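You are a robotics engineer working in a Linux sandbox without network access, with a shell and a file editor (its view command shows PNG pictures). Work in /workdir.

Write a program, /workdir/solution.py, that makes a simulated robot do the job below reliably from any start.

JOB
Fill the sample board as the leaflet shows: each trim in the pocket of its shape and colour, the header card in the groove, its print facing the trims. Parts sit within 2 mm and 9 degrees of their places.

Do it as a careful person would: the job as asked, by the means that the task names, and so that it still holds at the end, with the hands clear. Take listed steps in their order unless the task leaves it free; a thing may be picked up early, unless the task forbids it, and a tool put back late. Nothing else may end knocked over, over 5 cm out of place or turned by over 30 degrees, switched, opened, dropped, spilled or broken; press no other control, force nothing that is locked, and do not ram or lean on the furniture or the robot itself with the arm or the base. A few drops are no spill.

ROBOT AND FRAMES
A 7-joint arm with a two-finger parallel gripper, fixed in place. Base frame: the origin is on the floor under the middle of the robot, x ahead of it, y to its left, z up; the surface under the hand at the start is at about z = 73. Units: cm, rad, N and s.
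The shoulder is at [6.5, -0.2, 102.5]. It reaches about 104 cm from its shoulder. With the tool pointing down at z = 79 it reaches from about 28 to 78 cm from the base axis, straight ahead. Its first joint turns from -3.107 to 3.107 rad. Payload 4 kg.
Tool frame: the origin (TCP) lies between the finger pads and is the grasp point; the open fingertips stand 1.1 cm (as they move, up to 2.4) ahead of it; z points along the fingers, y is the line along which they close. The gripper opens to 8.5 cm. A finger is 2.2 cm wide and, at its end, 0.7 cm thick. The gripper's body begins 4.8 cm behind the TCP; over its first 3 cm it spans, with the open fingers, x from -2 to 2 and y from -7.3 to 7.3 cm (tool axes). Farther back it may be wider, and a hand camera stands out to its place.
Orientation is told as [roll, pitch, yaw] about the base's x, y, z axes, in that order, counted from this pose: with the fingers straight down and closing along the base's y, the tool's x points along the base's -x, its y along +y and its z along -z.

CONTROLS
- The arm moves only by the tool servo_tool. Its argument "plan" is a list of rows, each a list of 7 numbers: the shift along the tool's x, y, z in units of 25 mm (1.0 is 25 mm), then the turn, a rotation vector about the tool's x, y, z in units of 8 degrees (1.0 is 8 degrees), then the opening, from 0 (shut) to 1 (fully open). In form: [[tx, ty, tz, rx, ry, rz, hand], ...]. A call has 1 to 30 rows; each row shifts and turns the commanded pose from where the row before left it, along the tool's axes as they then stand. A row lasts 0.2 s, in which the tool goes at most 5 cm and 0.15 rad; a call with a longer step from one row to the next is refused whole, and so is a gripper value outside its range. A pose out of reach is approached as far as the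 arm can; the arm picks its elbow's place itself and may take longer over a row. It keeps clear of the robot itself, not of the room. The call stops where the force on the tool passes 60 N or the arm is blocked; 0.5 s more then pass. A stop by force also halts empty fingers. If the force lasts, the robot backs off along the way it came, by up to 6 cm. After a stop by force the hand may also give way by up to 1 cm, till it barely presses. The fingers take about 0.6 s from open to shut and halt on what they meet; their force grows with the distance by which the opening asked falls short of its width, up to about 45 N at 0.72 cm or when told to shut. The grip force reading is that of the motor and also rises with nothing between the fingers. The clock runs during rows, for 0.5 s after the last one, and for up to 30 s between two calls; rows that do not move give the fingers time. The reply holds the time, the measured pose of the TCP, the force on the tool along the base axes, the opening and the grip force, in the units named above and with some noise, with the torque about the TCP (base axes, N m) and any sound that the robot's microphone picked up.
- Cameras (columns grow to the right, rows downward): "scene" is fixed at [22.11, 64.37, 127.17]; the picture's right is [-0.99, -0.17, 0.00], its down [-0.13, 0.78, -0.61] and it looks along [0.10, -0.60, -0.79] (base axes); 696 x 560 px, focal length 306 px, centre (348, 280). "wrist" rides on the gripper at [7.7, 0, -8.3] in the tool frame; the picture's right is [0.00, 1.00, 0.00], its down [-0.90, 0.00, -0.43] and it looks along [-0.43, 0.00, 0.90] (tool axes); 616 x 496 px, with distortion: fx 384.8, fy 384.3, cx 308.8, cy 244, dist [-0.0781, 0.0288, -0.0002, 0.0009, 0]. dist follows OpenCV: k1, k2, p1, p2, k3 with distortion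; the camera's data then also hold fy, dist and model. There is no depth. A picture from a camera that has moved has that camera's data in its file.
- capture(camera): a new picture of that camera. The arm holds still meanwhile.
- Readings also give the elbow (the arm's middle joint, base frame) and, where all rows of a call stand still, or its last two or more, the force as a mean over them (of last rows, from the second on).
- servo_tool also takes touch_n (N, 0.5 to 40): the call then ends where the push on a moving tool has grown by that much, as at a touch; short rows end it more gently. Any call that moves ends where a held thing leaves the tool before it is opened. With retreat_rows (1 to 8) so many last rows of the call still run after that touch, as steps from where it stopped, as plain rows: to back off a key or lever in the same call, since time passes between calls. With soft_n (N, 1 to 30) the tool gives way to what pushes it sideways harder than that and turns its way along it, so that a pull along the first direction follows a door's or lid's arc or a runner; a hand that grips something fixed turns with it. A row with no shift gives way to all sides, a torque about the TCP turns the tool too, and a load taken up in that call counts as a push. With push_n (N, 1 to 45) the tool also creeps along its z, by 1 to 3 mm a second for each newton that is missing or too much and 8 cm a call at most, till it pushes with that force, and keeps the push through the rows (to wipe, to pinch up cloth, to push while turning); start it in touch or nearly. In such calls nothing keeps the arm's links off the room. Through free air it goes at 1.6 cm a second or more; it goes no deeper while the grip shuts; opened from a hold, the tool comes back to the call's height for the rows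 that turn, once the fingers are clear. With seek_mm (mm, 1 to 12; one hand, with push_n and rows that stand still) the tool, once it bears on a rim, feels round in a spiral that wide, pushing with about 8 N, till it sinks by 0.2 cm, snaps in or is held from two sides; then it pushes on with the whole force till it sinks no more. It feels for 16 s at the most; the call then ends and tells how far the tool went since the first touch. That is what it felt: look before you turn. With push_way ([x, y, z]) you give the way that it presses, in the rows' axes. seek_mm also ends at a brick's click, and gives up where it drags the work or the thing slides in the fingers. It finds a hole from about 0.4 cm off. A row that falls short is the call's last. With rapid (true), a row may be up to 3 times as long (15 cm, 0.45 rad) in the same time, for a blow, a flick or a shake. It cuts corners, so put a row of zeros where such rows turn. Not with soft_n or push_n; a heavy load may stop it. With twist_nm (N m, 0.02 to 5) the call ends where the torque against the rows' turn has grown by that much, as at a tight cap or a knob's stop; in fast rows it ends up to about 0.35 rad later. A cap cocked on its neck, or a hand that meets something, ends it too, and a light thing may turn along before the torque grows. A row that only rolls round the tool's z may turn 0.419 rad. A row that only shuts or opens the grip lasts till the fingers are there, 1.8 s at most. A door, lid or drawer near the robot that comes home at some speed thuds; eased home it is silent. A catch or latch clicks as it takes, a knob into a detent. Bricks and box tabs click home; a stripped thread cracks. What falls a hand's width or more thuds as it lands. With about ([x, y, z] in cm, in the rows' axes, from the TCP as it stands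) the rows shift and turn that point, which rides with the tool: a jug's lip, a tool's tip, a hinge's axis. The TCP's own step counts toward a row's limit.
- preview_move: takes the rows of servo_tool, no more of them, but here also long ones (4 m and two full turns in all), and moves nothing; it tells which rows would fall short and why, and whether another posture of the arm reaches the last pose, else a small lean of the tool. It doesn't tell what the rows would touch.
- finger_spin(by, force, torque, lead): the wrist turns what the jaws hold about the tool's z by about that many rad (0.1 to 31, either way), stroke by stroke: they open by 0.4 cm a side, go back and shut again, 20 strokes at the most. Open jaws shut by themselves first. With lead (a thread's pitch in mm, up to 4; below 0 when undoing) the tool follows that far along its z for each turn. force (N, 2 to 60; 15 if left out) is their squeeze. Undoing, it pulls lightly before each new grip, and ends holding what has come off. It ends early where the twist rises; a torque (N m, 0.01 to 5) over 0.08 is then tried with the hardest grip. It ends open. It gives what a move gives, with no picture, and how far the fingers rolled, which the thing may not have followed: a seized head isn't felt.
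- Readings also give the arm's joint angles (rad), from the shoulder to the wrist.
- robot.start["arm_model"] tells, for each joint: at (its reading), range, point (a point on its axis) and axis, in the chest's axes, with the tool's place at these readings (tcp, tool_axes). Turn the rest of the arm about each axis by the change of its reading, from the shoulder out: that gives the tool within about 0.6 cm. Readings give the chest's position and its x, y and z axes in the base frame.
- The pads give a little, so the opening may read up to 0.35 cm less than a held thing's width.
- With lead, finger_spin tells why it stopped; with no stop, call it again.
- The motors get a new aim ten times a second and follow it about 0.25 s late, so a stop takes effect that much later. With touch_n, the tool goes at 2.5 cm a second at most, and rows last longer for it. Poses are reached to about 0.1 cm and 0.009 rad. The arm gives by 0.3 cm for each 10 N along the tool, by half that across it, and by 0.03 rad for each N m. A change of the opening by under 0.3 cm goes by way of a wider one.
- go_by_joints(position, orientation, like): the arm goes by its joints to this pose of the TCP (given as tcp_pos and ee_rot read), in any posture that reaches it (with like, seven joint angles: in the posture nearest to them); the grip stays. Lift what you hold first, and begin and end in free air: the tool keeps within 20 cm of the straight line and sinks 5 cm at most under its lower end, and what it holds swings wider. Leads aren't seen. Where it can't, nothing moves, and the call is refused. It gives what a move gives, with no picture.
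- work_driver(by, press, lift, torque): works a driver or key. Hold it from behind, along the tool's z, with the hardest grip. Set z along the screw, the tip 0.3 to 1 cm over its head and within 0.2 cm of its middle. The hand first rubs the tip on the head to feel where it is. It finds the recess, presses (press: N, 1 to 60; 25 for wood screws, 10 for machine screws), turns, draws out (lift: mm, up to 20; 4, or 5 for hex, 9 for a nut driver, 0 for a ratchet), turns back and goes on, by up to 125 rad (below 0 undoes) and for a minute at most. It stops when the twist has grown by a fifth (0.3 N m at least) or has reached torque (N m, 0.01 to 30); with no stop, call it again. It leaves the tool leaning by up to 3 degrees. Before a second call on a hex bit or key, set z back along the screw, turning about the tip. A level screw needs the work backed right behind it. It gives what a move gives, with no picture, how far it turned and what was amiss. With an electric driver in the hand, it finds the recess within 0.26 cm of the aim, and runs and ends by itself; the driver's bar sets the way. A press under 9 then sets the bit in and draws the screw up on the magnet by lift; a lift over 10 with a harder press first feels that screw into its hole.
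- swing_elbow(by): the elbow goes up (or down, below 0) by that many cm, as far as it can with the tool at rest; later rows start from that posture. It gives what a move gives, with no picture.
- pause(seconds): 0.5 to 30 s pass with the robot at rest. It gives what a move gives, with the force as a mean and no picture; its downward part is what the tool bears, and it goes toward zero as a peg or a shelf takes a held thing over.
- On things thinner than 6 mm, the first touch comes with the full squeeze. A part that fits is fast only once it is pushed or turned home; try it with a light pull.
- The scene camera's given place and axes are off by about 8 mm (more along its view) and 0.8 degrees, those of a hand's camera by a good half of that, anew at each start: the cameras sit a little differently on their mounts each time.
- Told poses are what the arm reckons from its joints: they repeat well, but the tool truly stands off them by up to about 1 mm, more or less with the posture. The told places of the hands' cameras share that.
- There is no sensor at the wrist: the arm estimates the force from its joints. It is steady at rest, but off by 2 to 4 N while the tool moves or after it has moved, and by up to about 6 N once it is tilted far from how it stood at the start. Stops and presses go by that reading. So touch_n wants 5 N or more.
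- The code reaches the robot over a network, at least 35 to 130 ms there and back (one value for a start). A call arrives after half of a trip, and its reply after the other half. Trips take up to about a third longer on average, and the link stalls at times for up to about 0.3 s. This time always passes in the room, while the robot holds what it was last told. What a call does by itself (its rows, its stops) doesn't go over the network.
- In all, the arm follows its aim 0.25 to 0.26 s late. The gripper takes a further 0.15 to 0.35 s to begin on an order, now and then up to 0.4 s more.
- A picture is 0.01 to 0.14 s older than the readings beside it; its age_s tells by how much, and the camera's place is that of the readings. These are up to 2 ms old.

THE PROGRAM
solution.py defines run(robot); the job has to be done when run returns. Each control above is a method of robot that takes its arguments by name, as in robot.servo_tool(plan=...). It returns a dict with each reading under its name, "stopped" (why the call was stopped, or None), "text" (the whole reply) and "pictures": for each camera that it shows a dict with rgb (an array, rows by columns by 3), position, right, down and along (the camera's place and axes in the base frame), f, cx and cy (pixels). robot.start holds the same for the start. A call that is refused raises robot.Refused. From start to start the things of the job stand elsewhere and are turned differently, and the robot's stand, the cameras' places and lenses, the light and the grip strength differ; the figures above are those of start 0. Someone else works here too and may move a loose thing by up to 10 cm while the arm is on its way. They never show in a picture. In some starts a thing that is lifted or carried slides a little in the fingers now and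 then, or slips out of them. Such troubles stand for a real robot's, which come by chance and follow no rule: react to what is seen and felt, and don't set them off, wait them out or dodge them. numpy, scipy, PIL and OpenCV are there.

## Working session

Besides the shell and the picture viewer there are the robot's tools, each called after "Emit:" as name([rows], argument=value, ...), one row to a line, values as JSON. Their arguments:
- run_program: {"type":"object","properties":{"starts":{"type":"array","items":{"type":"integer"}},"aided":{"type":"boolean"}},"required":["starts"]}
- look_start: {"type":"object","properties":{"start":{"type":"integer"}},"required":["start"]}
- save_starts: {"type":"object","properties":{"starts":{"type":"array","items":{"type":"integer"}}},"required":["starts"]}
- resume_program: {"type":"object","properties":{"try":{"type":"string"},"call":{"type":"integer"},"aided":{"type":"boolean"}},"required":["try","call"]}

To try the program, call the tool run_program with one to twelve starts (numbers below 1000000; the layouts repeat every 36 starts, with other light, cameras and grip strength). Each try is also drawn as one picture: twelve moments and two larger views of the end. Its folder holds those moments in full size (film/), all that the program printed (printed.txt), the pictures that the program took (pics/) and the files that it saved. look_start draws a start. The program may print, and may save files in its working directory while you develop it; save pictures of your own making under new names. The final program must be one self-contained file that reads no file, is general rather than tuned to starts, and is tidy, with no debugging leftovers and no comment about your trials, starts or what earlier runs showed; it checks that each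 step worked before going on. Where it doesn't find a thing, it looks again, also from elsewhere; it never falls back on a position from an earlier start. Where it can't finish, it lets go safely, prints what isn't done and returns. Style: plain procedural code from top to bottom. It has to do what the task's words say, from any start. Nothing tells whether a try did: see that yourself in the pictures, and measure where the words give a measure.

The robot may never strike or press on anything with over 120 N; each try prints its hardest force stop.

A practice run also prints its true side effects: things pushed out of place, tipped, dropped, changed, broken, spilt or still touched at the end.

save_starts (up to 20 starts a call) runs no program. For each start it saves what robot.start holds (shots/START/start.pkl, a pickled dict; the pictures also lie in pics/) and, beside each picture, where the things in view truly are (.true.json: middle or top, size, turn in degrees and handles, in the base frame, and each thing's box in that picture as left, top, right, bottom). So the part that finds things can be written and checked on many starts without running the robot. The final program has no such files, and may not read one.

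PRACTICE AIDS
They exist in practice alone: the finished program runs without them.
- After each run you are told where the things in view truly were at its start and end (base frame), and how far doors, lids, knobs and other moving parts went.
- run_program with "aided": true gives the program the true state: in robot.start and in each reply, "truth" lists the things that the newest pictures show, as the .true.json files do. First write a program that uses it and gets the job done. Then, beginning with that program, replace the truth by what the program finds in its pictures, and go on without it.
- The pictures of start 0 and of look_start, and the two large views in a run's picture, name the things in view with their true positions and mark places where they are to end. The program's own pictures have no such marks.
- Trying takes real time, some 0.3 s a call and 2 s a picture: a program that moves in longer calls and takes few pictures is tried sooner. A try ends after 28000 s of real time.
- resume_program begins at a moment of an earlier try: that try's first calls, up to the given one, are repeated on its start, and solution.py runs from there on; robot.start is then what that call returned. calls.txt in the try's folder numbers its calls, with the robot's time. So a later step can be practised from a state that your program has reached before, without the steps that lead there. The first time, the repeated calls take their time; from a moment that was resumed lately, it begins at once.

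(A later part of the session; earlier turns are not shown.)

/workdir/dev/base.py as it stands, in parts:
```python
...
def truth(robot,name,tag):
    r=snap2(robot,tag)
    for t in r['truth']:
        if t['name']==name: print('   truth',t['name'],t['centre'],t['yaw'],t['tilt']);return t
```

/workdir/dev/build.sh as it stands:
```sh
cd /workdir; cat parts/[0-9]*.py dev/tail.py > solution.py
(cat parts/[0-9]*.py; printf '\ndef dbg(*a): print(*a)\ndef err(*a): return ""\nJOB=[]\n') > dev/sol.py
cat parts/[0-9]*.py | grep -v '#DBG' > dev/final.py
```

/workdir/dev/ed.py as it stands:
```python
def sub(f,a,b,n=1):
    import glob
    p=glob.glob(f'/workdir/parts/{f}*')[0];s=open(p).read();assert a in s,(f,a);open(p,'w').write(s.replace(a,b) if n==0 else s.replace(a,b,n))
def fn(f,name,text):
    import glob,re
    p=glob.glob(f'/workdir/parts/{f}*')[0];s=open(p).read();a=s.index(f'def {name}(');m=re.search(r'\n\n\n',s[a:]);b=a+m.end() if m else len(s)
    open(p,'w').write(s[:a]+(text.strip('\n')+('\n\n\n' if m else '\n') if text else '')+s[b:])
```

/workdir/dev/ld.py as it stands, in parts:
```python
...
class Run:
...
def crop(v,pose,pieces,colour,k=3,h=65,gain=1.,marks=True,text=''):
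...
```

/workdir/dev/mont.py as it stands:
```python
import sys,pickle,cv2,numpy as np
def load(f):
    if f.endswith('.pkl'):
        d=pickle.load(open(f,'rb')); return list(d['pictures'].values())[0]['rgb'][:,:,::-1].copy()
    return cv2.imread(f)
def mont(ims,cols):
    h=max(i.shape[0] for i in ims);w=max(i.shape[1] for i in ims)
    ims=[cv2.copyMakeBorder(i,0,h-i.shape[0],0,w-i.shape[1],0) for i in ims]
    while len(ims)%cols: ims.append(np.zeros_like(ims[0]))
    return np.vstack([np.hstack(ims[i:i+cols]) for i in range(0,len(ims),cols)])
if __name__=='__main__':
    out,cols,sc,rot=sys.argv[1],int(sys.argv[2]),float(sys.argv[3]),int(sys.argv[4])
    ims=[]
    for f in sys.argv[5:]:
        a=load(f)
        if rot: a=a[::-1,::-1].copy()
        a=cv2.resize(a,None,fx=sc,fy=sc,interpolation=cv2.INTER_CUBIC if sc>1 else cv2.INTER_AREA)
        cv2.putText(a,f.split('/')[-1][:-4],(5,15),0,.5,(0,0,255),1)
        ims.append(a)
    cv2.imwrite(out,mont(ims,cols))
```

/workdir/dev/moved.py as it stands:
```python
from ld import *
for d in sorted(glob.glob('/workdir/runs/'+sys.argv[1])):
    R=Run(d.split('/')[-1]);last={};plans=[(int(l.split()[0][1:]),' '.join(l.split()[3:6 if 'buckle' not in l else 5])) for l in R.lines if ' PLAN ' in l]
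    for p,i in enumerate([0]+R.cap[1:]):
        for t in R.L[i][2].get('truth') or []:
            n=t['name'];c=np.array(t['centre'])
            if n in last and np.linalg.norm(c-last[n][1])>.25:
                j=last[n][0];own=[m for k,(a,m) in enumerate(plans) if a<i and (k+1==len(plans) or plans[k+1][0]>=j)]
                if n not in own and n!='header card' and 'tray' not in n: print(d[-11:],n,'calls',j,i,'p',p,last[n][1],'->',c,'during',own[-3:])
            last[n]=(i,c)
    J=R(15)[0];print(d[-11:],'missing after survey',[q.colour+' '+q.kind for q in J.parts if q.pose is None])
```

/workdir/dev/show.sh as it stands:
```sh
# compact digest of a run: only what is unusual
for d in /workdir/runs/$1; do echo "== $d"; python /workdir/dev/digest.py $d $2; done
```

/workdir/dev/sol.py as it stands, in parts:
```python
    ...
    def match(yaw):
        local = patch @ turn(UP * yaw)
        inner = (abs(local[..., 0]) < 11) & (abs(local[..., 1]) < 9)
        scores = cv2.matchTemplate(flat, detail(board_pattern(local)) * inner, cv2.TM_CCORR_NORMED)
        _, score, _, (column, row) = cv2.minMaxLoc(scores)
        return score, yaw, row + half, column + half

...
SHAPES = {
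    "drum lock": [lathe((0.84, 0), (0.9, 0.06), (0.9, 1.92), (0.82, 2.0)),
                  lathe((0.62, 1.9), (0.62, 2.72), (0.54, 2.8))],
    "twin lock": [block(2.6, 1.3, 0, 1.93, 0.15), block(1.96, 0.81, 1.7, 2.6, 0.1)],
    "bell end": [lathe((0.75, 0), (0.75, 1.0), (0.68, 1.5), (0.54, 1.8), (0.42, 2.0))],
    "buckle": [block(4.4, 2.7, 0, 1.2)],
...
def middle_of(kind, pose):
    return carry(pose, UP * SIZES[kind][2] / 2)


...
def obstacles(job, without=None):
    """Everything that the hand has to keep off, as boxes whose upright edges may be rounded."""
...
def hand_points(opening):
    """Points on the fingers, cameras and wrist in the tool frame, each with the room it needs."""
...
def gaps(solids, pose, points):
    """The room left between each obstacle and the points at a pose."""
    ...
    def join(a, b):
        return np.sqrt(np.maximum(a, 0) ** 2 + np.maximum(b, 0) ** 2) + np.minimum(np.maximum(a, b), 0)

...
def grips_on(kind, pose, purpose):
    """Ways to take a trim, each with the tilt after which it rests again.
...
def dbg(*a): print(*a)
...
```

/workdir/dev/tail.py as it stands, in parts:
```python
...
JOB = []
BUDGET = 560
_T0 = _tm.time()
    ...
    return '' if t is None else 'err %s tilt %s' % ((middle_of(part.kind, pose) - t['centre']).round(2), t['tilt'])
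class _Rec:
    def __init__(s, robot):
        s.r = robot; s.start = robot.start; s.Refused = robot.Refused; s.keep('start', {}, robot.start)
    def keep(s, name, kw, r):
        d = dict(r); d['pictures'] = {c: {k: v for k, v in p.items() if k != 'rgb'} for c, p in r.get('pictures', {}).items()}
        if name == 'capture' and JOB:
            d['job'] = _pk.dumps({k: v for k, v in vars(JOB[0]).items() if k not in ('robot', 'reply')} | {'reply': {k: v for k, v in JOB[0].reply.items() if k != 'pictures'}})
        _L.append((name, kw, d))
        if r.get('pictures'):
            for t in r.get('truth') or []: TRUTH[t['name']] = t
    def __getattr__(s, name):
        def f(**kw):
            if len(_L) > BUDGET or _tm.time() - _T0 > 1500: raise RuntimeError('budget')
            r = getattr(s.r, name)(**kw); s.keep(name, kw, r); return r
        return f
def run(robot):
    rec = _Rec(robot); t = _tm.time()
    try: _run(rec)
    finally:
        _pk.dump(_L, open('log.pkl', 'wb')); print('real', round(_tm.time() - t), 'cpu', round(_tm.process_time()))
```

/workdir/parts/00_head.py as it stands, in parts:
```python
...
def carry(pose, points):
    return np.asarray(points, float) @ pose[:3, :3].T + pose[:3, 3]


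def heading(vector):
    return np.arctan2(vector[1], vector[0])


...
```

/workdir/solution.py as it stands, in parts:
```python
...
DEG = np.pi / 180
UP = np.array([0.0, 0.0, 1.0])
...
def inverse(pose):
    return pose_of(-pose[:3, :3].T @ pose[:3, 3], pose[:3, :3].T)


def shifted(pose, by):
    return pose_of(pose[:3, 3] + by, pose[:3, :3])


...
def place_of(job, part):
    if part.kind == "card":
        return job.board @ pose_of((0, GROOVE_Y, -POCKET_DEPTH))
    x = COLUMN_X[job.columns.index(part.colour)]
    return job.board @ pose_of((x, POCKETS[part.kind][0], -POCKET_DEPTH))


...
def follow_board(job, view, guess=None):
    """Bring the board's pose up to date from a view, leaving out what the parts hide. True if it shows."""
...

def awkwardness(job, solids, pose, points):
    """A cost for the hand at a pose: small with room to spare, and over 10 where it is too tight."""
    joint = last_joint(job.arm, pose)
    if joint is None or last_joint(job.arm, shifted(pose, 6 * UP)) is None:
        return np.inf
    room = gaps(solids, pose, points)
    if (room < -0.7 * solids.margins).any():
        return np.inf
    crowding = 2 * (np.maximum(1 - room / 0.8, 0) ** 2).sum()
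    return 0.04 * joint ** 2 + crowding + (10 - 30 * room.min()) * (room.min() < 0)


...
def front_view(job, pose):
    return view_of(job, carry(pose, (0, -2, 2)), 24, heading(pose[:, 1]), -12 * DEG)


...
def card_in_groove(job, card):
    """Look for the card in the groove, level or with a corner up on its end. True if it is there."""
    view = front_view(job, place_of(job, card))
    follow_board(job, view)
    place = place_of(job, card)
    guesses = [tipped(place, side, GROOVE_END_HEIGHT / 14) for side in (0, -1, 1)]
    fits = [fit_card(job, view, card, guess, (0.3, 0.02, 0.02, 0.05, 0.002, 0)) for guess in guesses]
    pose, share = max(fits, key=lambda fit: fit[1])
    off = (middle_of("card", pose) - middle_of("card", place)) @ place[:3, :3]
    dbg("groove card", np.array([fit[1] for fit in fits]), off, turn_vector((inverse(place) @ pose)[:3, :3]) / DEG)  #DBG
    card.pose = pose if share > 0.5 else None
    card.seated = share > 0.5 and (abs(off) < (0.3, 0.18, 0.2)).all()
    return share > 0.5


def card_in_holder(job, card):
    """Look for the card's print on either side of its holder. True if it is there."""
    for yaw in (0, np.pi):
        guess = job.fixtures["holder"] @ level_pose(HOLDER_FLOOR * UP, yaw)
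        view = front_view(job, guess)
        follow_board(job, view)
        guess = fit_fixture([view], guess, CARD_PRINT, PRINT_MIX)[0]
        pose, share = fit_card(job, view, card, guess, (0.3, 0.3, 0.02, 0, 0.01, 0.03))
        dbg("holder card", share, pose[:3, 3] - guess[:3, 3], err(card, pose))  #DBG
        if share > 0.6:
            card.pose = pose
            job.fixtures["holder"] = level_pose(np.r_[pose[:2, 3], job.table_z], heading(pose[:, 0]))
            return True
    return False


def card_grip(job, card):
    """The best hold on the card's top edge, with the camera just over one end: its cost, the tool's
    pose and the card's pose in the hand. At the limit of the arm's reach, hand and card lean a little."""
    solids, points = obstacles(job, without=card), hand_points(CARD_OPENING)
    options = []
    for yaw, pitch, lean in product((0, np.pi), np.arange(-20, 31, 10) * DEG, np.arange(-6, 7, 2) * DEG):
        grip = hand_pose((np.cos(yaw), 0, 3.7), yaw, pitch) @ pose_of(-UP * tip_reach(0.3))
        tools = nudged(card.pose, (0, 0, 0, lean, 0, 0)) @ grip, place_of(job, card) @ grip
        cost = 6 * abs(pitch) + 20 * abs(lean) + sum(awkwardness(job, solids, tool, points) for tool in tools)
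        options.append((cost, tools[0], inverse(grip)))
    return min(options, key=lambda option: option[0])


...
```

View /workdir/runs/012_start13/film.png

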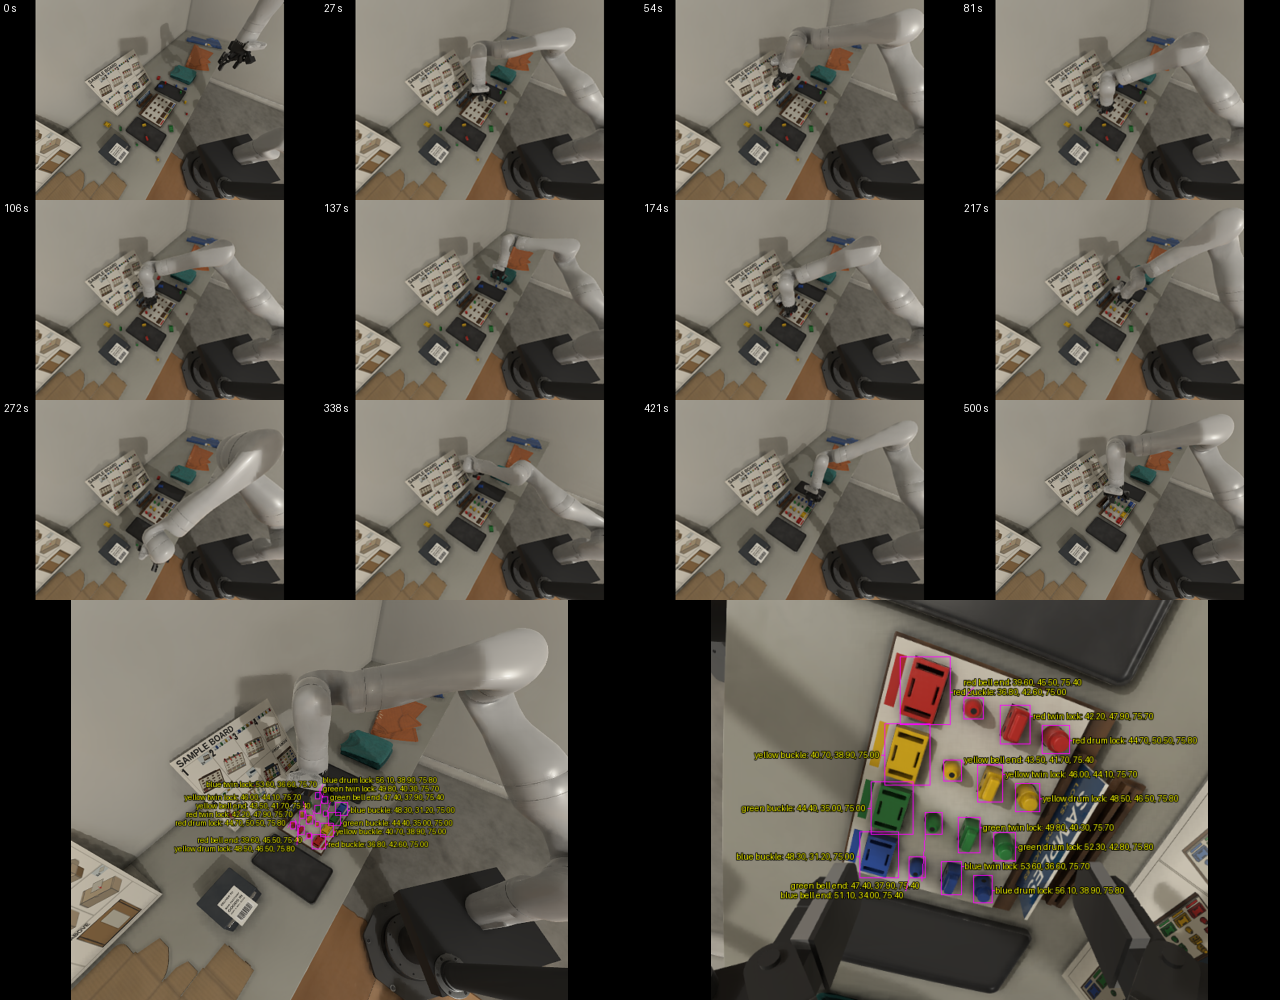

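```bash
cd /workdir/dev && cat > /tmp/e6.py <<'E'
import sys; sys.path.insert(0,'/workdir/dev')
from ed import *
sub('85','''    view = front_view(job, place_of(job, card))
    follow_board(job, view)
    place = place_of(job, card)
''','''    place = place_of(job, card)
    view = front_view(job, place)
''')
sub('85','''        view = front_view(job, guess)
        follow_board(job, view)
''','''        view = front_view(job, guess)
''')
sub('60','def awkwardness(job, solids, pose, points):','def awkwardness(job, solids, pose, points, lift=6.0):')
sub('60','shifted(pose, 6 * UP)) is None','shifted(pose, lift * UP)) is None')
sub('85','np.arange(-6, 7, 2) * DEG','np.arange(-8, 9, 2) * DEG')
sub('85','''        cost = 6 * abs(pitch) + 20 * abs(lean) + sum(awkwardness(job, solids, tool, points) for tool in tools)
        options.append((cost, tools[0], inverse(grip)))''','''        cost = sum(awkwardness(job, solids, tool, points, lift=0.0) for tool in tools)
        options.append((cost + 6 * abs(pitch) + 20 * abs(lean), tools[0], inverse(grip)))''')
s=open('/workdir/dev/tail.py').read()
s=s.replace("BUDGET = 560","BUDGET = 900\nDROP = 0.2").replace("_T0 > 1500","_T0 > 2400")
s=s.replace("""            r = getattr(s.r, name)(**kw); s.keep(name, kw, r); return r
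""","""            if name == 'servo_tool' and _ARMED:
                _ARMED.clear(); plan = kw['plan']; k = int(_RNG[0].integers(1, max(len(plan) - 4, 2))); w = (JOB[0].reply['opening'] + 1.2) / 8.53
                kw = dict(plan=plan[:k] + [row[:6] + [w] for row in plan[k:k + 3]])
                s.keep(name, kw, s.r.servo_tool(**kw)); kw = dict(plan=[[0] * 7] * 3)
                r = dict(s.r.servo_tool(**kw)); r['stopped'] = 'INJECTED: the held thing left the tool'; s.keep(name, kw, r); return r
            r = getattr(s.r, name)(**kw); s.keep(name, kw, r); return r
""")
s=s.replace("class _Rec:","""_ARMED = []; _RNG = []; _travel = travel
def travel(job, goal, held=None):
    if held is not None and held.kind != 'card' and _RNG[0].random() < DROP: _ARMED.append(1)
    return _travel(job, goal, held)
class _Rec:""")
s=s.replace("    rec = _Rec(robot);","    _RNG.append(np.random.default_rng(int(np.asarray(robot.start['pictures']['scene']['rgb']).sum()) + 1))\n    rec = _Rec(robot);")
open('/workdir/dev/tail.py','w').write(s)
E
python /tmp/e6.py; sh build.sh; sed -i "s/and 'tray' not in n/and 'tray' not in n and 'shirt' not in n/" moved.py; python -c "import ast;ast.parse(open('../solution.py').read())"; python - <<'E'
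from ld import *
for d in sorted(glob.glob('/workdir/runs/01[12]_*')):
    R=Run(d.split('/')[-1]);p=[int(l.split()[1][1:]) for l in R.lines if 'groove card' in l][0]
    job,v=R(p);sol.front_view=lambda *a:v;L=[];sol.dbg=lambda *a:L.append(a);card=job.parts[-1]
    r=card_in_groove(job,card);print(d[-11:],r,card.seated,*L[-1][1:3])
E
```

```text
011_start10 True True [0.81 0.6  0.39] [ 0.02 -0.02 -0.01]
011_start13 False False [0.3  0.11 0.37] [0.09 0.01 0.4 ]
011_start14 True True [0.85 0.41 0.37] [-0.04 -0.05 -0.01]
011_start17 True True [0.97 0.45 0.4 ] [ 0.1  -0.02  0.  ]
011_start22 True True [0.92 0.46 0.47] [-0.02 -0.03 -0.  ]
/011_start3 True True [0.85 0.37 0.48] [-0.09  0.01 -0.01]
/012_start0 True True [0.75 0.43 0.42] [-0.03  0.01 -0.01]
/012_start1 True True [0.91 0.58 0.53] [ 0.06 -0.01 -0.  ]
012_start13 True True [0.97 0.45 0.42] [-0.02 -0.02 -0.  ]
/012_start2 True True [0.94 0.38 0.49] [-0.08 -0.02 -0.01]
/012_start4 True True [0.89 0.33 0.56] [ 0.01 -0.08 -0.01]
/012_start5 True True [0.79 0.42 0.27] [ 0.05 -0.04 -0.  ]
```

Emit:
run_program(starts=[6,8,11,12,15,16], aided=true)

```text
start 6: the program ran to its end; ended at 853 s after 455 calls; force stops 0; side effects: none; picture: runs/013_start6/film.png
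truly, at the start (base frame, cm): red buckle middle [47.7, 9.7, 73.6], turned -15.0 degrees; yellow buckle middle [25.6, 44.8, 74.0], turned -152.0 degrees; green buckle middle [24.1, 31.7, 73.6], turned -5.0 degrees; blue buckle middle [61.4, 22.5, 74.0], turned -111.0 degrees; red bell end middle [64.9, 32.5, 74.4], turned -24.0 degrees; yellow bell end middle [10.3, 49.2, 74.0], turned -99.0 degrees; green bell end middle [20.5, 41.3, 74.0], turned -163.0 degrees; blue bell end middle [52.2, 4.2, 74.0], turned -149.0 degrees; red twin lock middle [16.4, 38.2, 74.3], turned 137.0 degrees; yellow twin lock middle [45.0, 61.0, 74.3], turned 59.0 degrees; green twin lock middle [23.1, 52.3, 74.7], turned -130.0 degrees; blue twin lock middle [58.8, 26.6, 74.7], turned -41.0 degrees; red drum lock middle [73.1, 24.9, 74.4], turned 78.0 degrees; yellow drum lock middle [43.4, 55.4, 74.4], turned 82.0 degrees; green drum lock middle [61.5, 39.3, 74.4], turned -34.0 degrees; blue drum lock middle [69.4, 35.6, 74.4], turned 40.0 degrees
truly, at the end (base frame, cm): red buckle middle [33.4, 39.1, 75.0], turned -45.0 degrees; yellow buckle middle [37.1, 35.3, 75.0], turned 135.0 degrees; green buckle middle [40.9, 31.5, 75.0], turned -45.0 degrees; blue buckle middle [44.8, 27.7, 75.0], turned 135.0 degrees; red bell end middle [36.2, 42.0, 75.4], turned -24.0 degrees; yellow bell end middle [40.0, 38.1, 75.4], turned -99.0 degrees; green bell end middle [43.8, 34.3, 75.4], turned -163.0 degrees; blue bell end middle [47.7, 30.5, 75.4], turned -149.0 degrees; red twin lock middle [38.7, 44.4, 75.7], turned 135.0 degrees; yellow twin lock middle [47.5, 61.0, 73.6], turned 60.0 degrees; green twin lock middle [46.3, 36.8, 75.7], turned 135.0 degrees; blue twin lock middle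 [50.1, 32.9, 75.7], turned -45.0 degrees; red drum lock middle [41.0, 46.9, 75.8], turned 138.0 degrees; yellow drum lock middle [44.9, 43.1, 75.8], turned 157.0 degrees; green drum lock middle [48.7, 39.3, 75.8], turned -75.0 degrees; blue drum lock middle [52.6, 35.4, 75.8], turned 40.0 degrees
Not done: the yellow twin lock is not in its place.
real 470 cpu 31

start 8: the program ran to its end; ended at 729 s after 402 calls; force stops 0; side effects: none; picture: runs/013_start8/film.png
truly, at the start (base frame, cm): red buckle middle [64.1, 23.6, 74.0], turned 54.0 degrees; yellow buckle middle [26.2, 51.8, 74.0], turned 44.0 degrees; green buckle middle [39.9, 58.8, 73.6], turned 41.0 degrees; blue buckle middle [57.7, 37.5, 73.6], turned 123.0 degrees; red bell end middle [51.5, 21.6, 74.4], turned -159.0 degrees; blue bell end middle [36.7, 18.0, 74.0], turned 158.0 degrees; red twin lock middle [32.2, 49.8, 74.7], turned 161.0 degrees; yellow twin lock middle [31.6, 68.2, 74.3], turned -6.0 degrees; green twin lock middle [10.3, 38.8, 74.3], turned 111.0 degrees; blue twin lock middle [31.0, 21.1, 74.3], turned -108.0 degrees; red drum lock middle [63.8, 35.0, 74.4], turned -123.0 degrees; yellow drum lock middle [24.4, 45.9, 74.8], turned 139.0 degrees; green drum lock middle [27.1, 29.4, 74.4], turned 24.0 degrees; blue drum lock middle [54.2, 13.9, 74.8], turned -125.0 degrees; header card middle [49.1, 50.0, 76.5], turned -46.0 degrees; sample board middle [39.8, 34.2, 74.2], turned -45.0 degrees
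truly, at the end (base frame, cm): red buckle middle [29.8, 35.6, 75.0], turned 135.0 degrees; yellow buckle middle [33.6, 31.8, 75.0], turned 135.0 degrees; green buckle middle [37.4, 28.0, 75.0], turned -45.0 degrees; blue buckle middle [41.2, 24.2, 75.0], turned 134.0 degrees; red bell end middle [32.6, 38.4, 75.4], turned -116.0 degrees; yellow bell end middle [36.4, 34.6, 75.4], turned -93.0 degrees; green bell end middle [40.2, 30.8, 75.4], turned 81.0 degrees; blue bell end middle [44.1, 27.0, 75.4], turned 158.0 degrees; red twin lock middle [35.1, 40.9, 75.7], turned 135.0 degrees; yellow twin lock middle [38.8, 37.1, 75.7], turned -45.0 degrees; green twin lock middle [42.7, 33.2, 75.7], turned -45.0 degrees; blue twin lock middle [46.5, 29.4, 75.7], turned -45.0 degrees; red drum lock middle [37.6, 43.4, 75.8], turned -123.0 degrees; yellow drum lock middle [41.4, 39.6, 75.8], turned 139.0 degrees; green drum lock middle [45.2, 35.7, 75.8], turned 20.0 degrees; blue drum lock middle [49.1, 31.9, 75.8], turned -76.0 degrees
real 407 cpu 29

start 11: the program ran to its end; ended at 899 s after 469 calls; force stops 0; side effects: none; picture: runs/013_start11/film.png
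truly, at the start (base frame, cm): red buckle middle [30.9, -16.4, 73.6], turned -10.0 degrees; yellow buckle middle [65.6, 16.6, 73.6], turned 73.0 degrees; green buckle middle [48.5, 11.3, 74.0], turned -31.0 degrees; blue buckle middle [64.0, -21.5, 73.6], turned -2.0 degrees; red bell end middle [70.5, -32.7, 74.0], turned -75.0 degrees; yellow bell end middle [49.0, 20.0, 74.0], turned -12.0 degrees; green bell end middle [66.1, -7.8, 74.0], turned -126.0 degrees; blue bell end middle [64.3, -28.5, 74.0], turned 105.0 degrees; red twin lock middle [33.6, 3.9, 74.3], turned 40.0 degrees; yellow twin lock middle [31.2, 19.4, 74.3], turned 176.0 degrees; green twin lock middle [63.9, 2.0, 74.3], turned 92.0 degrees; blue twin lock middle [50.0, -39.7, 74.3], turned -178.0 degrees; red drum lock middle [35.6, -38.8, 74.4], turned -162.0 degrees; yellow drum lock middle [33.7, -3.8, 74.4], turned 82.0 degrees; green drum lock middle [57.8, -31.6, 74.8], turned 100.0 degrees; blue drum lock middle [38.6, -27.7, 74.8], turned -129.0 degrees
truly, at the end (base frame, cm): red buckle middle [41.3, -0.7, 75.0], turned 90.0 degrees; yellow buckle middle [41.2, -6.2, 75.0], turned 89.0 degrees; green buckle middle [41.2, -11.5, 75.0], turned -91.0 degrees; blue buckle middle [41.1, -16.9, 75.0], turned -91.0 degrees; red bell end middle [45.2, -0.9, 75.4], turned -46.0 degrees; yellow bell end middle [45.2, -6.3, 75.4], turned 62.0 degrees; green bell end middle [45.2, -11.6, 75.4], turned -165.0 degrees; blue bell end middle [45.2, -17.0, 75.4], turned 134.0 degrees; red twin lock middle [48.7, -0.8, 75.7], turned -91.0 degrees; yellow twin lock middle [48.7, -6.2, 75.7], turned 90.0 degrees; green twin lock middle [48.7, -11.6, 75.7], turned 89.0 degrees; blue twin lock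 middle [48.6, -16.9, 75.7], turned -90.0 degrees; red drum lock middle [52.2, -0.8, 75.8], turned -118.0 degrees; yellow drum lock middle [52.2, -6.3, 75.8], turned 7.0 degrees; green drum lock middle [52.2, -11.7, 75.8], turned 99.0 degrees; blue drum lock middle [52.2, -17.0, 75.8], turned -129.0 degrees
real 487 cpu 34

start 12: the program ran to its end; ended at 1099 s after 570 calls; force stops 0; side effects: none; picture: runs/013_start12/film.png
truly, at the start (base frame, cm): red buckle middle [72.7, -5.5, 73.6], turned -167.0 degrees; yellow buckle middle [69.2, 44.5, 73.6], turned 121.0 degrees; green buckle middle [72.9, 51.4, 73.6], turned 84.0 degrees; blue buckle middle [61.7, 2.5, 74.0], turned 3.0 degrees; red bell end middle [69.6, 7.5, 74.0], turned -89.0 degrees; yellow bell end middle [65.6, 39.5, 74.0], turned -138.0 degrees; green bell end middle [51.4, 43.8, 74.4], turned -35.0 degrees; blue bell end middle [36.1, 2.2, 74.0], turned -130.0 degrees; red twin lock middle [69.8, 39.3, 74.3], turned -32.0 degrees; yellow twin lock middle [37.8, 35.0, 74.3], turned 146.0 degrees; green twin lock middle [36.1, 52.3, 74.3], turned 174.0 degrees; blue twin lock middle [43.7, 4.1, 74.7], turned 128.0 degrees; red drum lock middle [48.0, 0.7, 74.8], turned 113.0 degrees; yellow drum lock middle [37.4, 45.7, 74.4], turned -2.0 degrees; green drum lock middle [35.1, 16.0, 74.4], turned 128.0 degrees; blue drum lock middle [70.7, 0.4, 74.4], turned 9.0 degrees
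truly, at the end (base frame, cm): red buckle middle [46.2, 34.1, 75.0], turned -90.0 degrees; yellow buckle middle [46.2, 28.7, 75.0], turned -90.0 degrees; green buckle middle [46.2, 23.3, 75.0], turned 90.0 degrees; blue buckle middle [46.2, 17.9, 75.0], turned 90.0 degrees; red bell end middle [55.6, 22.5, 75.8], turned -8.0 degrees; yellow bell end middle [50.2, 28.7, 75.4], turned 177.0 degrees; green bell end middle [50.2, 23.3, 75.4], turned -25.0 degrees; blue bell end middle [50.2, 17.9, 75.4], turned -130.0 degrees; red twin lock middle [53.7, 34.1, 75.7], turned -90.0 degrees; yellow twin lock middle [53.8, 28.7, 75.7], turned 90.0 degrees; green twin lock middle [53.7, 23.3, 75.7], turned 90.0 degrees; blue twin lock middle [53.7, 17.9, 75.7], turned 90.0 degrees; red drum lock middle [57.2, 34.1, 75.8], turned 113.0 degrees; yellow drum lock middle [57.3, 28.6, 75.8], turned -2.0 degrees; green drum lock middle [57.3, 23.3, 75.8], turned 128.0 degrees; blue drum lock middle [57.2, 17.9, 75.8], turned 9.0 degrees
Not done: the red bell end is not in its place.
real 568 cpu 49

start 15: the program ran to its end; ended at 610 s after 336 calls; force stops 0; side effects: none; picture: runs/013_start15/film.png
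truly, at the start (base frame, cm): red buckle middle [24.6, 37.1, 73.6], turned -114.0 degrees; yellow buckle middle [62.3, 62.2, 73.6], turned 149.0 degrees; green buckle middle [25.6, 58.9, 73.6], turned -136.0 degrees; blue buckle middle [45.9, 5.9, 73.6], turned -6.0 degrees; blue bell end middle [35.9, 13.2, 74.4], turned -106.0 degrees; red twin lock middle [26.3, 66.6, 74.3], turned 47.0 degrees; yellow twin lock middle [60.8, 52.4, 74.3], turned 63.0 degrees; green twin lock middle [24.8, 44.1, 74.3], turned 129.0 degrees; blue twin lock middle [55.2, 13.4, 74.7], turned -75.0 degrees; red drum lock middle [59.7, 25.6, 74.4], turned -77.0 degrees; yellow drum lock middle [56.9, 69.2, 74.4], turned -58.0 degrees; green drum lock middle [53.9, 7.1, 74.4], turned 72.0 degrees; blue drum lock middle [67.5, 9.3, 74.4], turned 86.0 degrees; header card middle [58.0, 38.6, 76.5], turned -105.0 degrees; black trim tray middle [44.0, 15.2, 73.5], turned -90.0 degrees; sample board middle [42.3, 36.0, 74.2], turned -90.0 degrees
truly, at the end (base frame, cm): red buckle middle [36.2, 44.1, 75.0], turned -90.0 degrees; yellow buckle middle [36.2, 38.7, 75.0], turned 90.0 degrees; green buckle middle [36.3, 33.2, 75.0], turned -90.0 degrees; blue buckle middle [36.2, 27.8, 75.0], turned -90.0 degrees; red bell end middle [40.2, 44.1, 75.4], turned -165.0 degrees; yellow bell end middle [40.2, 38.7, 75.4], turned -55.0 degrees; green bell end middle [40.3, 33.3, 75.4], turned -69.0 degrees; blue bell end middle [40.2, 27.9, 75.4], turned -106.0 degrees; red twin lock middle [43.8, 44.2, 75.7], turned -90.0 degrees; yellow twin lock middle [43.7, 38.7, 75.7], turned 90.0 degrees; green twin lock middle [43.7, 33.3, 75.7], turned 90.0 degrees; blue twin lock middle [43.7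, 27.9, 75.7], turned -90.0 degrees; red drum lock middle [47.2, 44.1, 75.8], turned -121.0 degrees; yellow drum lock middle [47.3, 38.7, 75.8], turned -163.0 degrees; green drum lock middle [47.2, 33.3, 75.8], turned 161.0 degrees; blue drum lock middle [47.3, 27.8, 75.8], turned 155.0 degrees
truly, parts that move: brown mailer right inner wall turns from 90 (shut) to 0 (open) degrees: 0 at the start, 0 to 0 on the way, 0 at the end
real 348 cpu 22

start 16: the program ran to its end; ended at 849 s after 442 calls; force stops 0; side effects: none; picture: runs/013_start16/film.png
truly, at the start (base frame, cm): red buckle middle [38.9, 11.7, 73.6], turned 85.0 degrees; yellow buckle middle [29.4, 20.4, 73.6], turned 86.0 degrees; green buckle middle [20.5, 48.8, 74.0], turned 31.0 degrees; blue buckle middle [62.3, 22.1, 74.0], turned 20.0 degrees; red bell end middle [26.5, 29.1, 74.0], turned 52.0 degrees; yellow bell end middle [21.3, 41.5, 74.4], turned 164.0 degrees; green bell end middle [27.3, 46.8, 74.4], turned -4.0 degrees; blue bell end middle [35.6, 19.7, 74.0], turned -39.0 degrees; red twin lock middle [23.3, 53.3, 74.7], turned 156.0 degrees; yellow twin lock middle [18.0, 29.5, 74.3], turned -131.0 degrees; green twin lock middle [40.8, 57.6, 74.3], turned 38.0 degrees; blue twin lock middle [22.1, 27.2, 74.3], turned -144.0 degrees; red drum lock middle [48.7, 1.7, 74.4], turned -113.0 degrees; yellow drum lock middle [15.3, 37.8, 74.4], turned 17.0 degrees; green drum lock middle [65.7, 34.0, 74.4], turned -106.0 degrees; blue drum lock middle [58.0, 10.2, 74.4], turned -134.0 degrees
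truly, at the end (base frame, cm): red buckle middle [29.8, 35.6, 75.0], turned 135.0 degrees; yellow buckle middle [33.6, 31.8, 75.0], turned 135.0 degrees; green buckle middle [37.4, 27.9, 75.0], turned 134.0 degrees; blue buckle middle [41.3, 24.1, 75.0], turned -45.0 degrees; red bell end middle [32.6, 38.4, 75.4], turned 52.0 degrees; yellow bell end middle [36.5, 34.6, 75.4], turned 164.0 degrees; green bell end middle [40.3, 30.8, 75.4], turned -64.0 degrees; blue bell end middle [44.1, 27.0, 75.4], turned 27.0 degrees; red twin lock middle [35.1, 40.9, 75.7], turned 135.0 degrees; yellow twin lock middle [38.9, 37.1, 75.7], turned 135.0 degrees; green twin lock middle [42.7, 33.3, 75.7], turned -45.0 degrees; blue twin lock middle [46.6, 29.4, 75.7], turned 135.0 degrees; red drum lock middle [37.6, 43.3, 75.8], turned -113.0 degrees; yellow drum lock middle [41.4, 39.5, 75.8], turned 17.0 degrees; green drum lock middle [45.2, 35.7, 75.8], turned -76.0 degrees; blue drum lock middle [49.0, 31.9, 75.8], turned -59.0 degrees
real 442 cpu 32
```

```bash
cd /workdir/dev && cat > drops.py <<'E'
import sys,glob,re
for d in sorted(glob.glob('/workdir/runs/'+sys.argv[1])):
    L=[re.sub(r'\s+',' ',l).replace('[ ','[').replace(' ]',']') for l in open(d+'/dbg.txt').read().split('\n') if l]
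    print('==',d[-11:],'injected',sum('INJECTED' in l for l in L),'real',sum('left the tool' in l and 'INJ' not in l for l in L),'other stops',[l[:70] for l in L if ' STOP ' in l and 'left the' not in l and 'changed by' not in l][:4])
    cur=None;S=[]
    for l in L:
        if ' PLAN ' in l:
            m=re.match(r'c(\d+) p(\d+) PLAN (.*?) [\d.]+ \[(.*?)\] (\S+) (.*)',l);x=[round(float(a),1) for a in m[4].split()]
            if m[3]!=cur: cur=m[3];S.append([cur])
            mv=m[6].strip('()').split();S[-1].append(f"p{m[2]} ({x[0]},{x[1]},{x[2]}) up{float(m[5]):.1f} "+('NONE' if mv[0]=='None' else ('F' if mv[0]=='True' else 'd')+str(round(float(mv[1])))))
        elif 'left the tool' in l and S: S[-1].append('DROP')
    for s in S:
        if len(s)>3 or 'NONE' in s[-1]: print('  ',' | '.join(s)[:330])
E
python drops.py '013_*'; python moved.py '013_*' | grep -v "survey \[\]"
```

```text
== 013_start11 injected 2 real 0 other stops []
   green bell end | p54 (-1.3,18.9,-1.8) up1.0 F2 | DROP | p60 (7.0,-5.2,0.6) up-0.2 d7 | p65 (6.4,-6.9,0.3) up-0.0 d7 | p70 (6.3,-6.9,0.3) up-0.0 d8 | p75 (6.3,-6.9,0.3) up-0.0 d7 | p80 (6.2,-6.9,0.3) up-0.0 d7 | p85 (6.2,-6.9,0.3) up-0.0 d7 | p90 (6.1,-6.8,0.3) up-0.0 d7 | p95 (6.1,-6.8,0.3) up-0.0 d7
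   blue buckle | p117 (12.5,17.0,-1.8) up1.0 F3 | p122 (15.5,16.6,-1.8) up1.0 F3 | DROP | p128 (11.2,3.5,-0.0) up1.0 d8 | p134 (20.9,4.7,-1.4) up1.0 F3
== 013_start12 injected 8 real 1 other stops []
   red twin lock | p30 (-13.3,17.6,-1.8) up1.0 F4 | p31 (-13.3,17.6,-1.8) up1.0 F4 | DROP | p37 (-11.6,12.6,-1.8) up1.0 d13 | p43 (-20.5,4.0,-1.4) up1.0 F1
   red bell end | p59 (18.5,17.4,-1.8) up1.0 F1 | DROP | p65 (3.4,3.4,2.0) up-1.0 NONE
   yellow bell end | p65 (-13.5,13.4,-1.8) up1.0 F6 | DROP | p71 (2.1,-6.5,0.2) up0.1 d11 | p77 (21.0,-8.2,-0.7) up0.0 d6 | p83 (20.8,-7.0,-1.4) up1.0 F1 | DROP | p89 (14.0,-5.7,-1.1) up0.0 d9 | p95 (19.8,-4.5,-0.6) up0.0 d5 | p101 (20.8,-5.0,-1.4) up1.0 F1
   green bell end | p105 (-19.0,8.9,-1.4) up1.0 F2 | DROP | p111 (-19.1,9.3,-1.4) up1.0 F2
   red buckle | p121 (31.5,20.5,-1.8) up1.0 F1 | DROP | p127 (-7.5,-5.5,0.0) up1.0 F1
   yellow buckle | p131 (-18.4,17.0,-1.8) up1.0 d8 | DROP | p137 (-18.2,17.3,-1.8) up1.0 d9 | DROP | p143 (-18.8,12.8,-0.9) up1.0 d2 | p149 (-20.6,10.1,-1.4) up1.0 d5 | p155 (-20.4,8.1,-1.4) up1.0 F3
   green buckle | p159 (-25.4,20.7,-1.8) up1.0 d6 | p165 (-20.5,10.1,-1.4) up1.0 F3 | DROP | p171 (-20.6,9.2,-1.4) up1.0 F3
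   red bell end | p186 (3.4,3.4,2.0) up-1.0 NONE | p188 (3.4,3.4,2.0) up-1.0 NONE
== 013_start15 injected 1 real 0 other stops []
   green buckle | p76 (-23.0,-16.6,-1.8) up1.0 F2 | DROP | p82 (-19.1,-15.1,-1.8) up1.0 F2
== 013_start16 injected 8 real 0 other stops []
   yellow twin lock | p34 (-12.2,-18.5,-1.8) up1.0 F1 | DROP | p40 (-12.0,-19.9,-1.8) up1.0 F1
   blue bell end | p64 (7.2,-13.1,-1.8) up1.0 F1 | DROP | p70 (7.1,-11.8,-1.0) up0.0 d12 | p76 (20.4,-6.6,-0.6) up0.0 d6 | p82 (21.0,-6.0,-1.4) up1.0 F1
   green buckle | p94 (-24.0,-3.2,-1.4) up1.0 F4 | DROP | p100 (-5.1,-5.1,0.8) up1.0 F3 | DROP | p106 (-5.0,-5.5,0.8) up1.0 F4 | DROP | p112 (2.3,-6.2,0.0) up1.0 F4 | DROP | p118 (2.5,-6.0,0.0) up1.0 F4 | DROP
   blue buckle | p126 (24.4,7.5,-1.4) up1.0 F4 | DROP | p132 (18.1,0.1,-1.4) up1.0 F4
== /013_start6 injected 5 real 0 other stops []
   yellow twin lock | p34 (-15.3,17.7,-1.8) up1.0 d10 | DROP | p40 (-14.8,19.2,-1.1) up0.0 NONE
   green twin lock | p40 (-24.6,-3.8,-1.4) up1.0 F2 | DROP | p46 (2.9,3.0,1.3) up0.0 d28 | p52 (19.8,-3.8,-0.1) up0.0 d5 | DROP | p58 (22.8,-3.7,-0.8) up0.0 d6 | p64 (22.2,-3.8,-0.7) up-0.0 d5 | p70 (20.9,-3.9,-1.4) up1.0 F1
   green buckle | p102 (-9.4,-17.8,-1.8) up1.0 F3 | DROP | p108 (2.3,-6.8,0.0) up1.0 F3 | p118 (20.9,-5.9,-1.4) up1.0 F3
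   blue buckle | p122 (23.5,2.2,-1.4) up1.0 F4 | p123 (21.9,5.5,-1.4) up1.0 F3 | DROP | p129 (19.7,3.8,-1.4) up1.0 F3
   yellow twin lock | p140 (-14.8,19.1,-1.1) up0.0 NONE | p142 (-14.8,19.1,-1.1) up0.0 NONE
== /013_start8 injected 4 real 1 other stops []
   green drum lock | p22 (-5.6,-12.2,-1.8) up1.0 F1 | DROP | p28 (0.7,0.8,0.0) up1.0 F1
   blue drum lock | p32 (24.5,-3.9,-1.4) up1.0 F1 | DROP | p38 (13.0,2.9,-1.8) up1.0 F2
   green twin lock | p50 (-24.1,-17.7,-1.8) up1.0 F1 | DROP | p56 (-21.9,-16.7,-1.1) up0.0 d6 | p62 (-20.2,-2.8,-0.7) up0.0 d6 | DROP | p68 (-21.4,-3.5,-0.7) up0.0 d5 | p74 (-20.7,-4.1,-1.4) up1.0 F1
   red bell end | p82 (17.1,-0.6,-1.4) up1.0 F2 | DROP | p88 (2.2,-1.5,-0.0) up1.0 F1
013_start11 blue buckle calls 145 147 p 47 [ 64.  -21.5  73.6] -> [ 63.6 -24.5  73.6] during ['blue twin lock', 'red bell end']
013_start12 green bell end calls 46 48 p 19 [51.4 43.8 74.4] -> [61.1 45.  74.4] during ['red drum lock', 'yellow drum lock']
/013_start6 blue buckle calls 188 191 p 66 [61.4 22.5 74. ] -> [62.7 26.  74. ] during ['green twin lock']
```

```bash
cd /workdir/dev && cat > t20.py <<'E'
from ld import *
ims=[]
for d,p,pv,n in (('013_start6',41,39,'yellow twin lock'),('013_start12',66,64,'red bell end'),('013_start11',72,72,'green bell end')):
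    R=Run(d);job=R(p)[0];v=R(pv)[1];q=job.P[n];B=inverse(job.board)
    print(n,(B@q.pose)[:3].round(2).tolist(),'leaflet',(B@job.fixtures['leaflet'])[:2,3],heading((B@job.fixtures['leaflet'])[:,0])/DEG,carry(inverse(job.fixtures['leaflet']),middle_of(q.kind,q.pose)),v.truth.get(n,{}).get('tilt'))
    ims.append(crop(v,q.pose,SHAPES[q.kind],q.colour,k=1.8,h=110,gain=1.3))
    S=obstacles(job,without=q);G=list(grips_on(q.kind,q.pose,'elsewhere'));r=[(gaps(S,g.pick,hand_points(g.opening))+.7*S.margins) for g in G];i=int(np.argmax([x.min() for x in r]));print('  best room',r[i].min(),S.halves[r[i].argmin()],G[i].opening)
cv2.imwrite('../v/a.png',mont(ims,3))
E
python t20.py; sed -n '/p65 PLAN/,/p75 PLAN/p;/p95 PLAN/,/PLAN blue bell/p' ../runs/013_start11/dbg.txt | grep -v -e "seat?" -e " board" -e " spot " | sed 's/  */ /g' | cut -c1-140
```

```text
yellow twin lock [[-0.26, -0.0, 0.97, -14.83], [0.97, -0.0, 0.26, 19.16], [0.0, 1.0, 0.0, -1.15]] leaflet [ 0.92 21.37] 1.0691129212309516 [-14.52  -1.6    0.65] 90
  best room -0.3225443061238534 [21.  8. 20.] 5.57
red bell end [[0.0, 1.0, 0.0, 3.41], [1.0, -0.0, -0.0, 3.39], [0.0, 0.0, -1.0, 2.0]] leaflet [ 1.88 21.43] -0.6011290419690547 [  1.73 -18.02   2.82] 180
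  best room 0.024749354707632745 [1.3  0.65 1.3 ] 2.8
green bell end [[-0.61, -0.05, 0.79, 6.32], [0.79, 0.08, 0.61, -6.95], [-0.09, 1.0, -0.01, 0.28]] leaflet [ 0.07 21.74] 0.13577369489492644 [  6.97 -28.09   2.1 ] 95
  best room 0.26244386667083675 [11.5  9.5  0.9] 4.3
c204 p65 PLAN green bell end 363.700 [ 6.412 -6.879 0.301] -0.010 (False 7.052 1.500 45.000)
c207 p66 see 0.992 [-0.024 0.034] 2.169 err [ 0.05 -0.08 -0. ] tilt 95
c210 p67 see 0.875 [-0.039 0.001] 1.116 err [ 0.03 -0.06 -0. ] tilt 95
c211 p67 closed 0.000 [0.2, -2.7, 4.7]
c219 p70 inspect [1.071 0.962 1. 0.733 0.981 0.962] [-0.09 0.996 -0.01 ] err [ 0.06 -0.07 -0. ] tilt 95
c219 p70 PLAN green bell end 395.900 [ 6.295 -6.925 0.28 ] -0.010 (False 8.234 1.500 -30.000)
c221 p71 see 0.779 [-0.021 -0.028] 1.260 err [ 0.02 -0.11 -0. ] tilt 95
c224 p72 see 0.725 [-0.032 -0.06 ] 2.333 err [ 0.02 -0.15 -0. ] tilt 95
c225 p72 closed 0.000 [1.9, -4.4, 4.9]
c233 p75 inspect [1.08 0.991 0.995 0.737 0.99 1. ] [-0.09 0.996 -0.01 ] err [ 0.11 -0.07 -0. ] tilt 95
c233 p75 PLAN green bell end 422.900 [ 6.281 -6.895 0.311] -0.010 (False 6.996 1.500 45.000)
c293 p95 PLAN green bell end 552.000 [ 6.067 -6.801 0.295] -0.010 (False 7.120 1.500 50.000)
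c296 p96 see 0.982 [-0.041 0.008] 1.053 err [ 0.01 -0.09 -0. ] tilt 95
c299 p97 see 0.908 [-0.019 -0.014] 0.837 err [ 0. -0.1 -0. ] tilt 95
c300 p97 closed 1.200 [0.2, -1.4, 3.3]
c302 p98 held 0.780 -0.038 0.302 err [ 0.05 -0.05 0.07] tilt 5
c304 p98 STOP stopped in row 16: the force on the tool changed by as much 0.586 0.002 [2.9, -1.2, 1.6] 1.200 [-0.283, 1.328, 0.852, 0.942, -
c304 p98 put down [-0.056 -0.011 0.057] [2.9, -1.2, 1.6]
c312 p101 inspect [1.078 0.976 0.976 1.043 0.978 0.973] [ 0.003 -0.003 1. ] err [ 0.12 -0.09 0.08] tilt 0
c312 p101 PLAN blue bell end 593.900 [19.528 17.206 -1.811] 1.000 (True 1.394 1.500 0.000)
```

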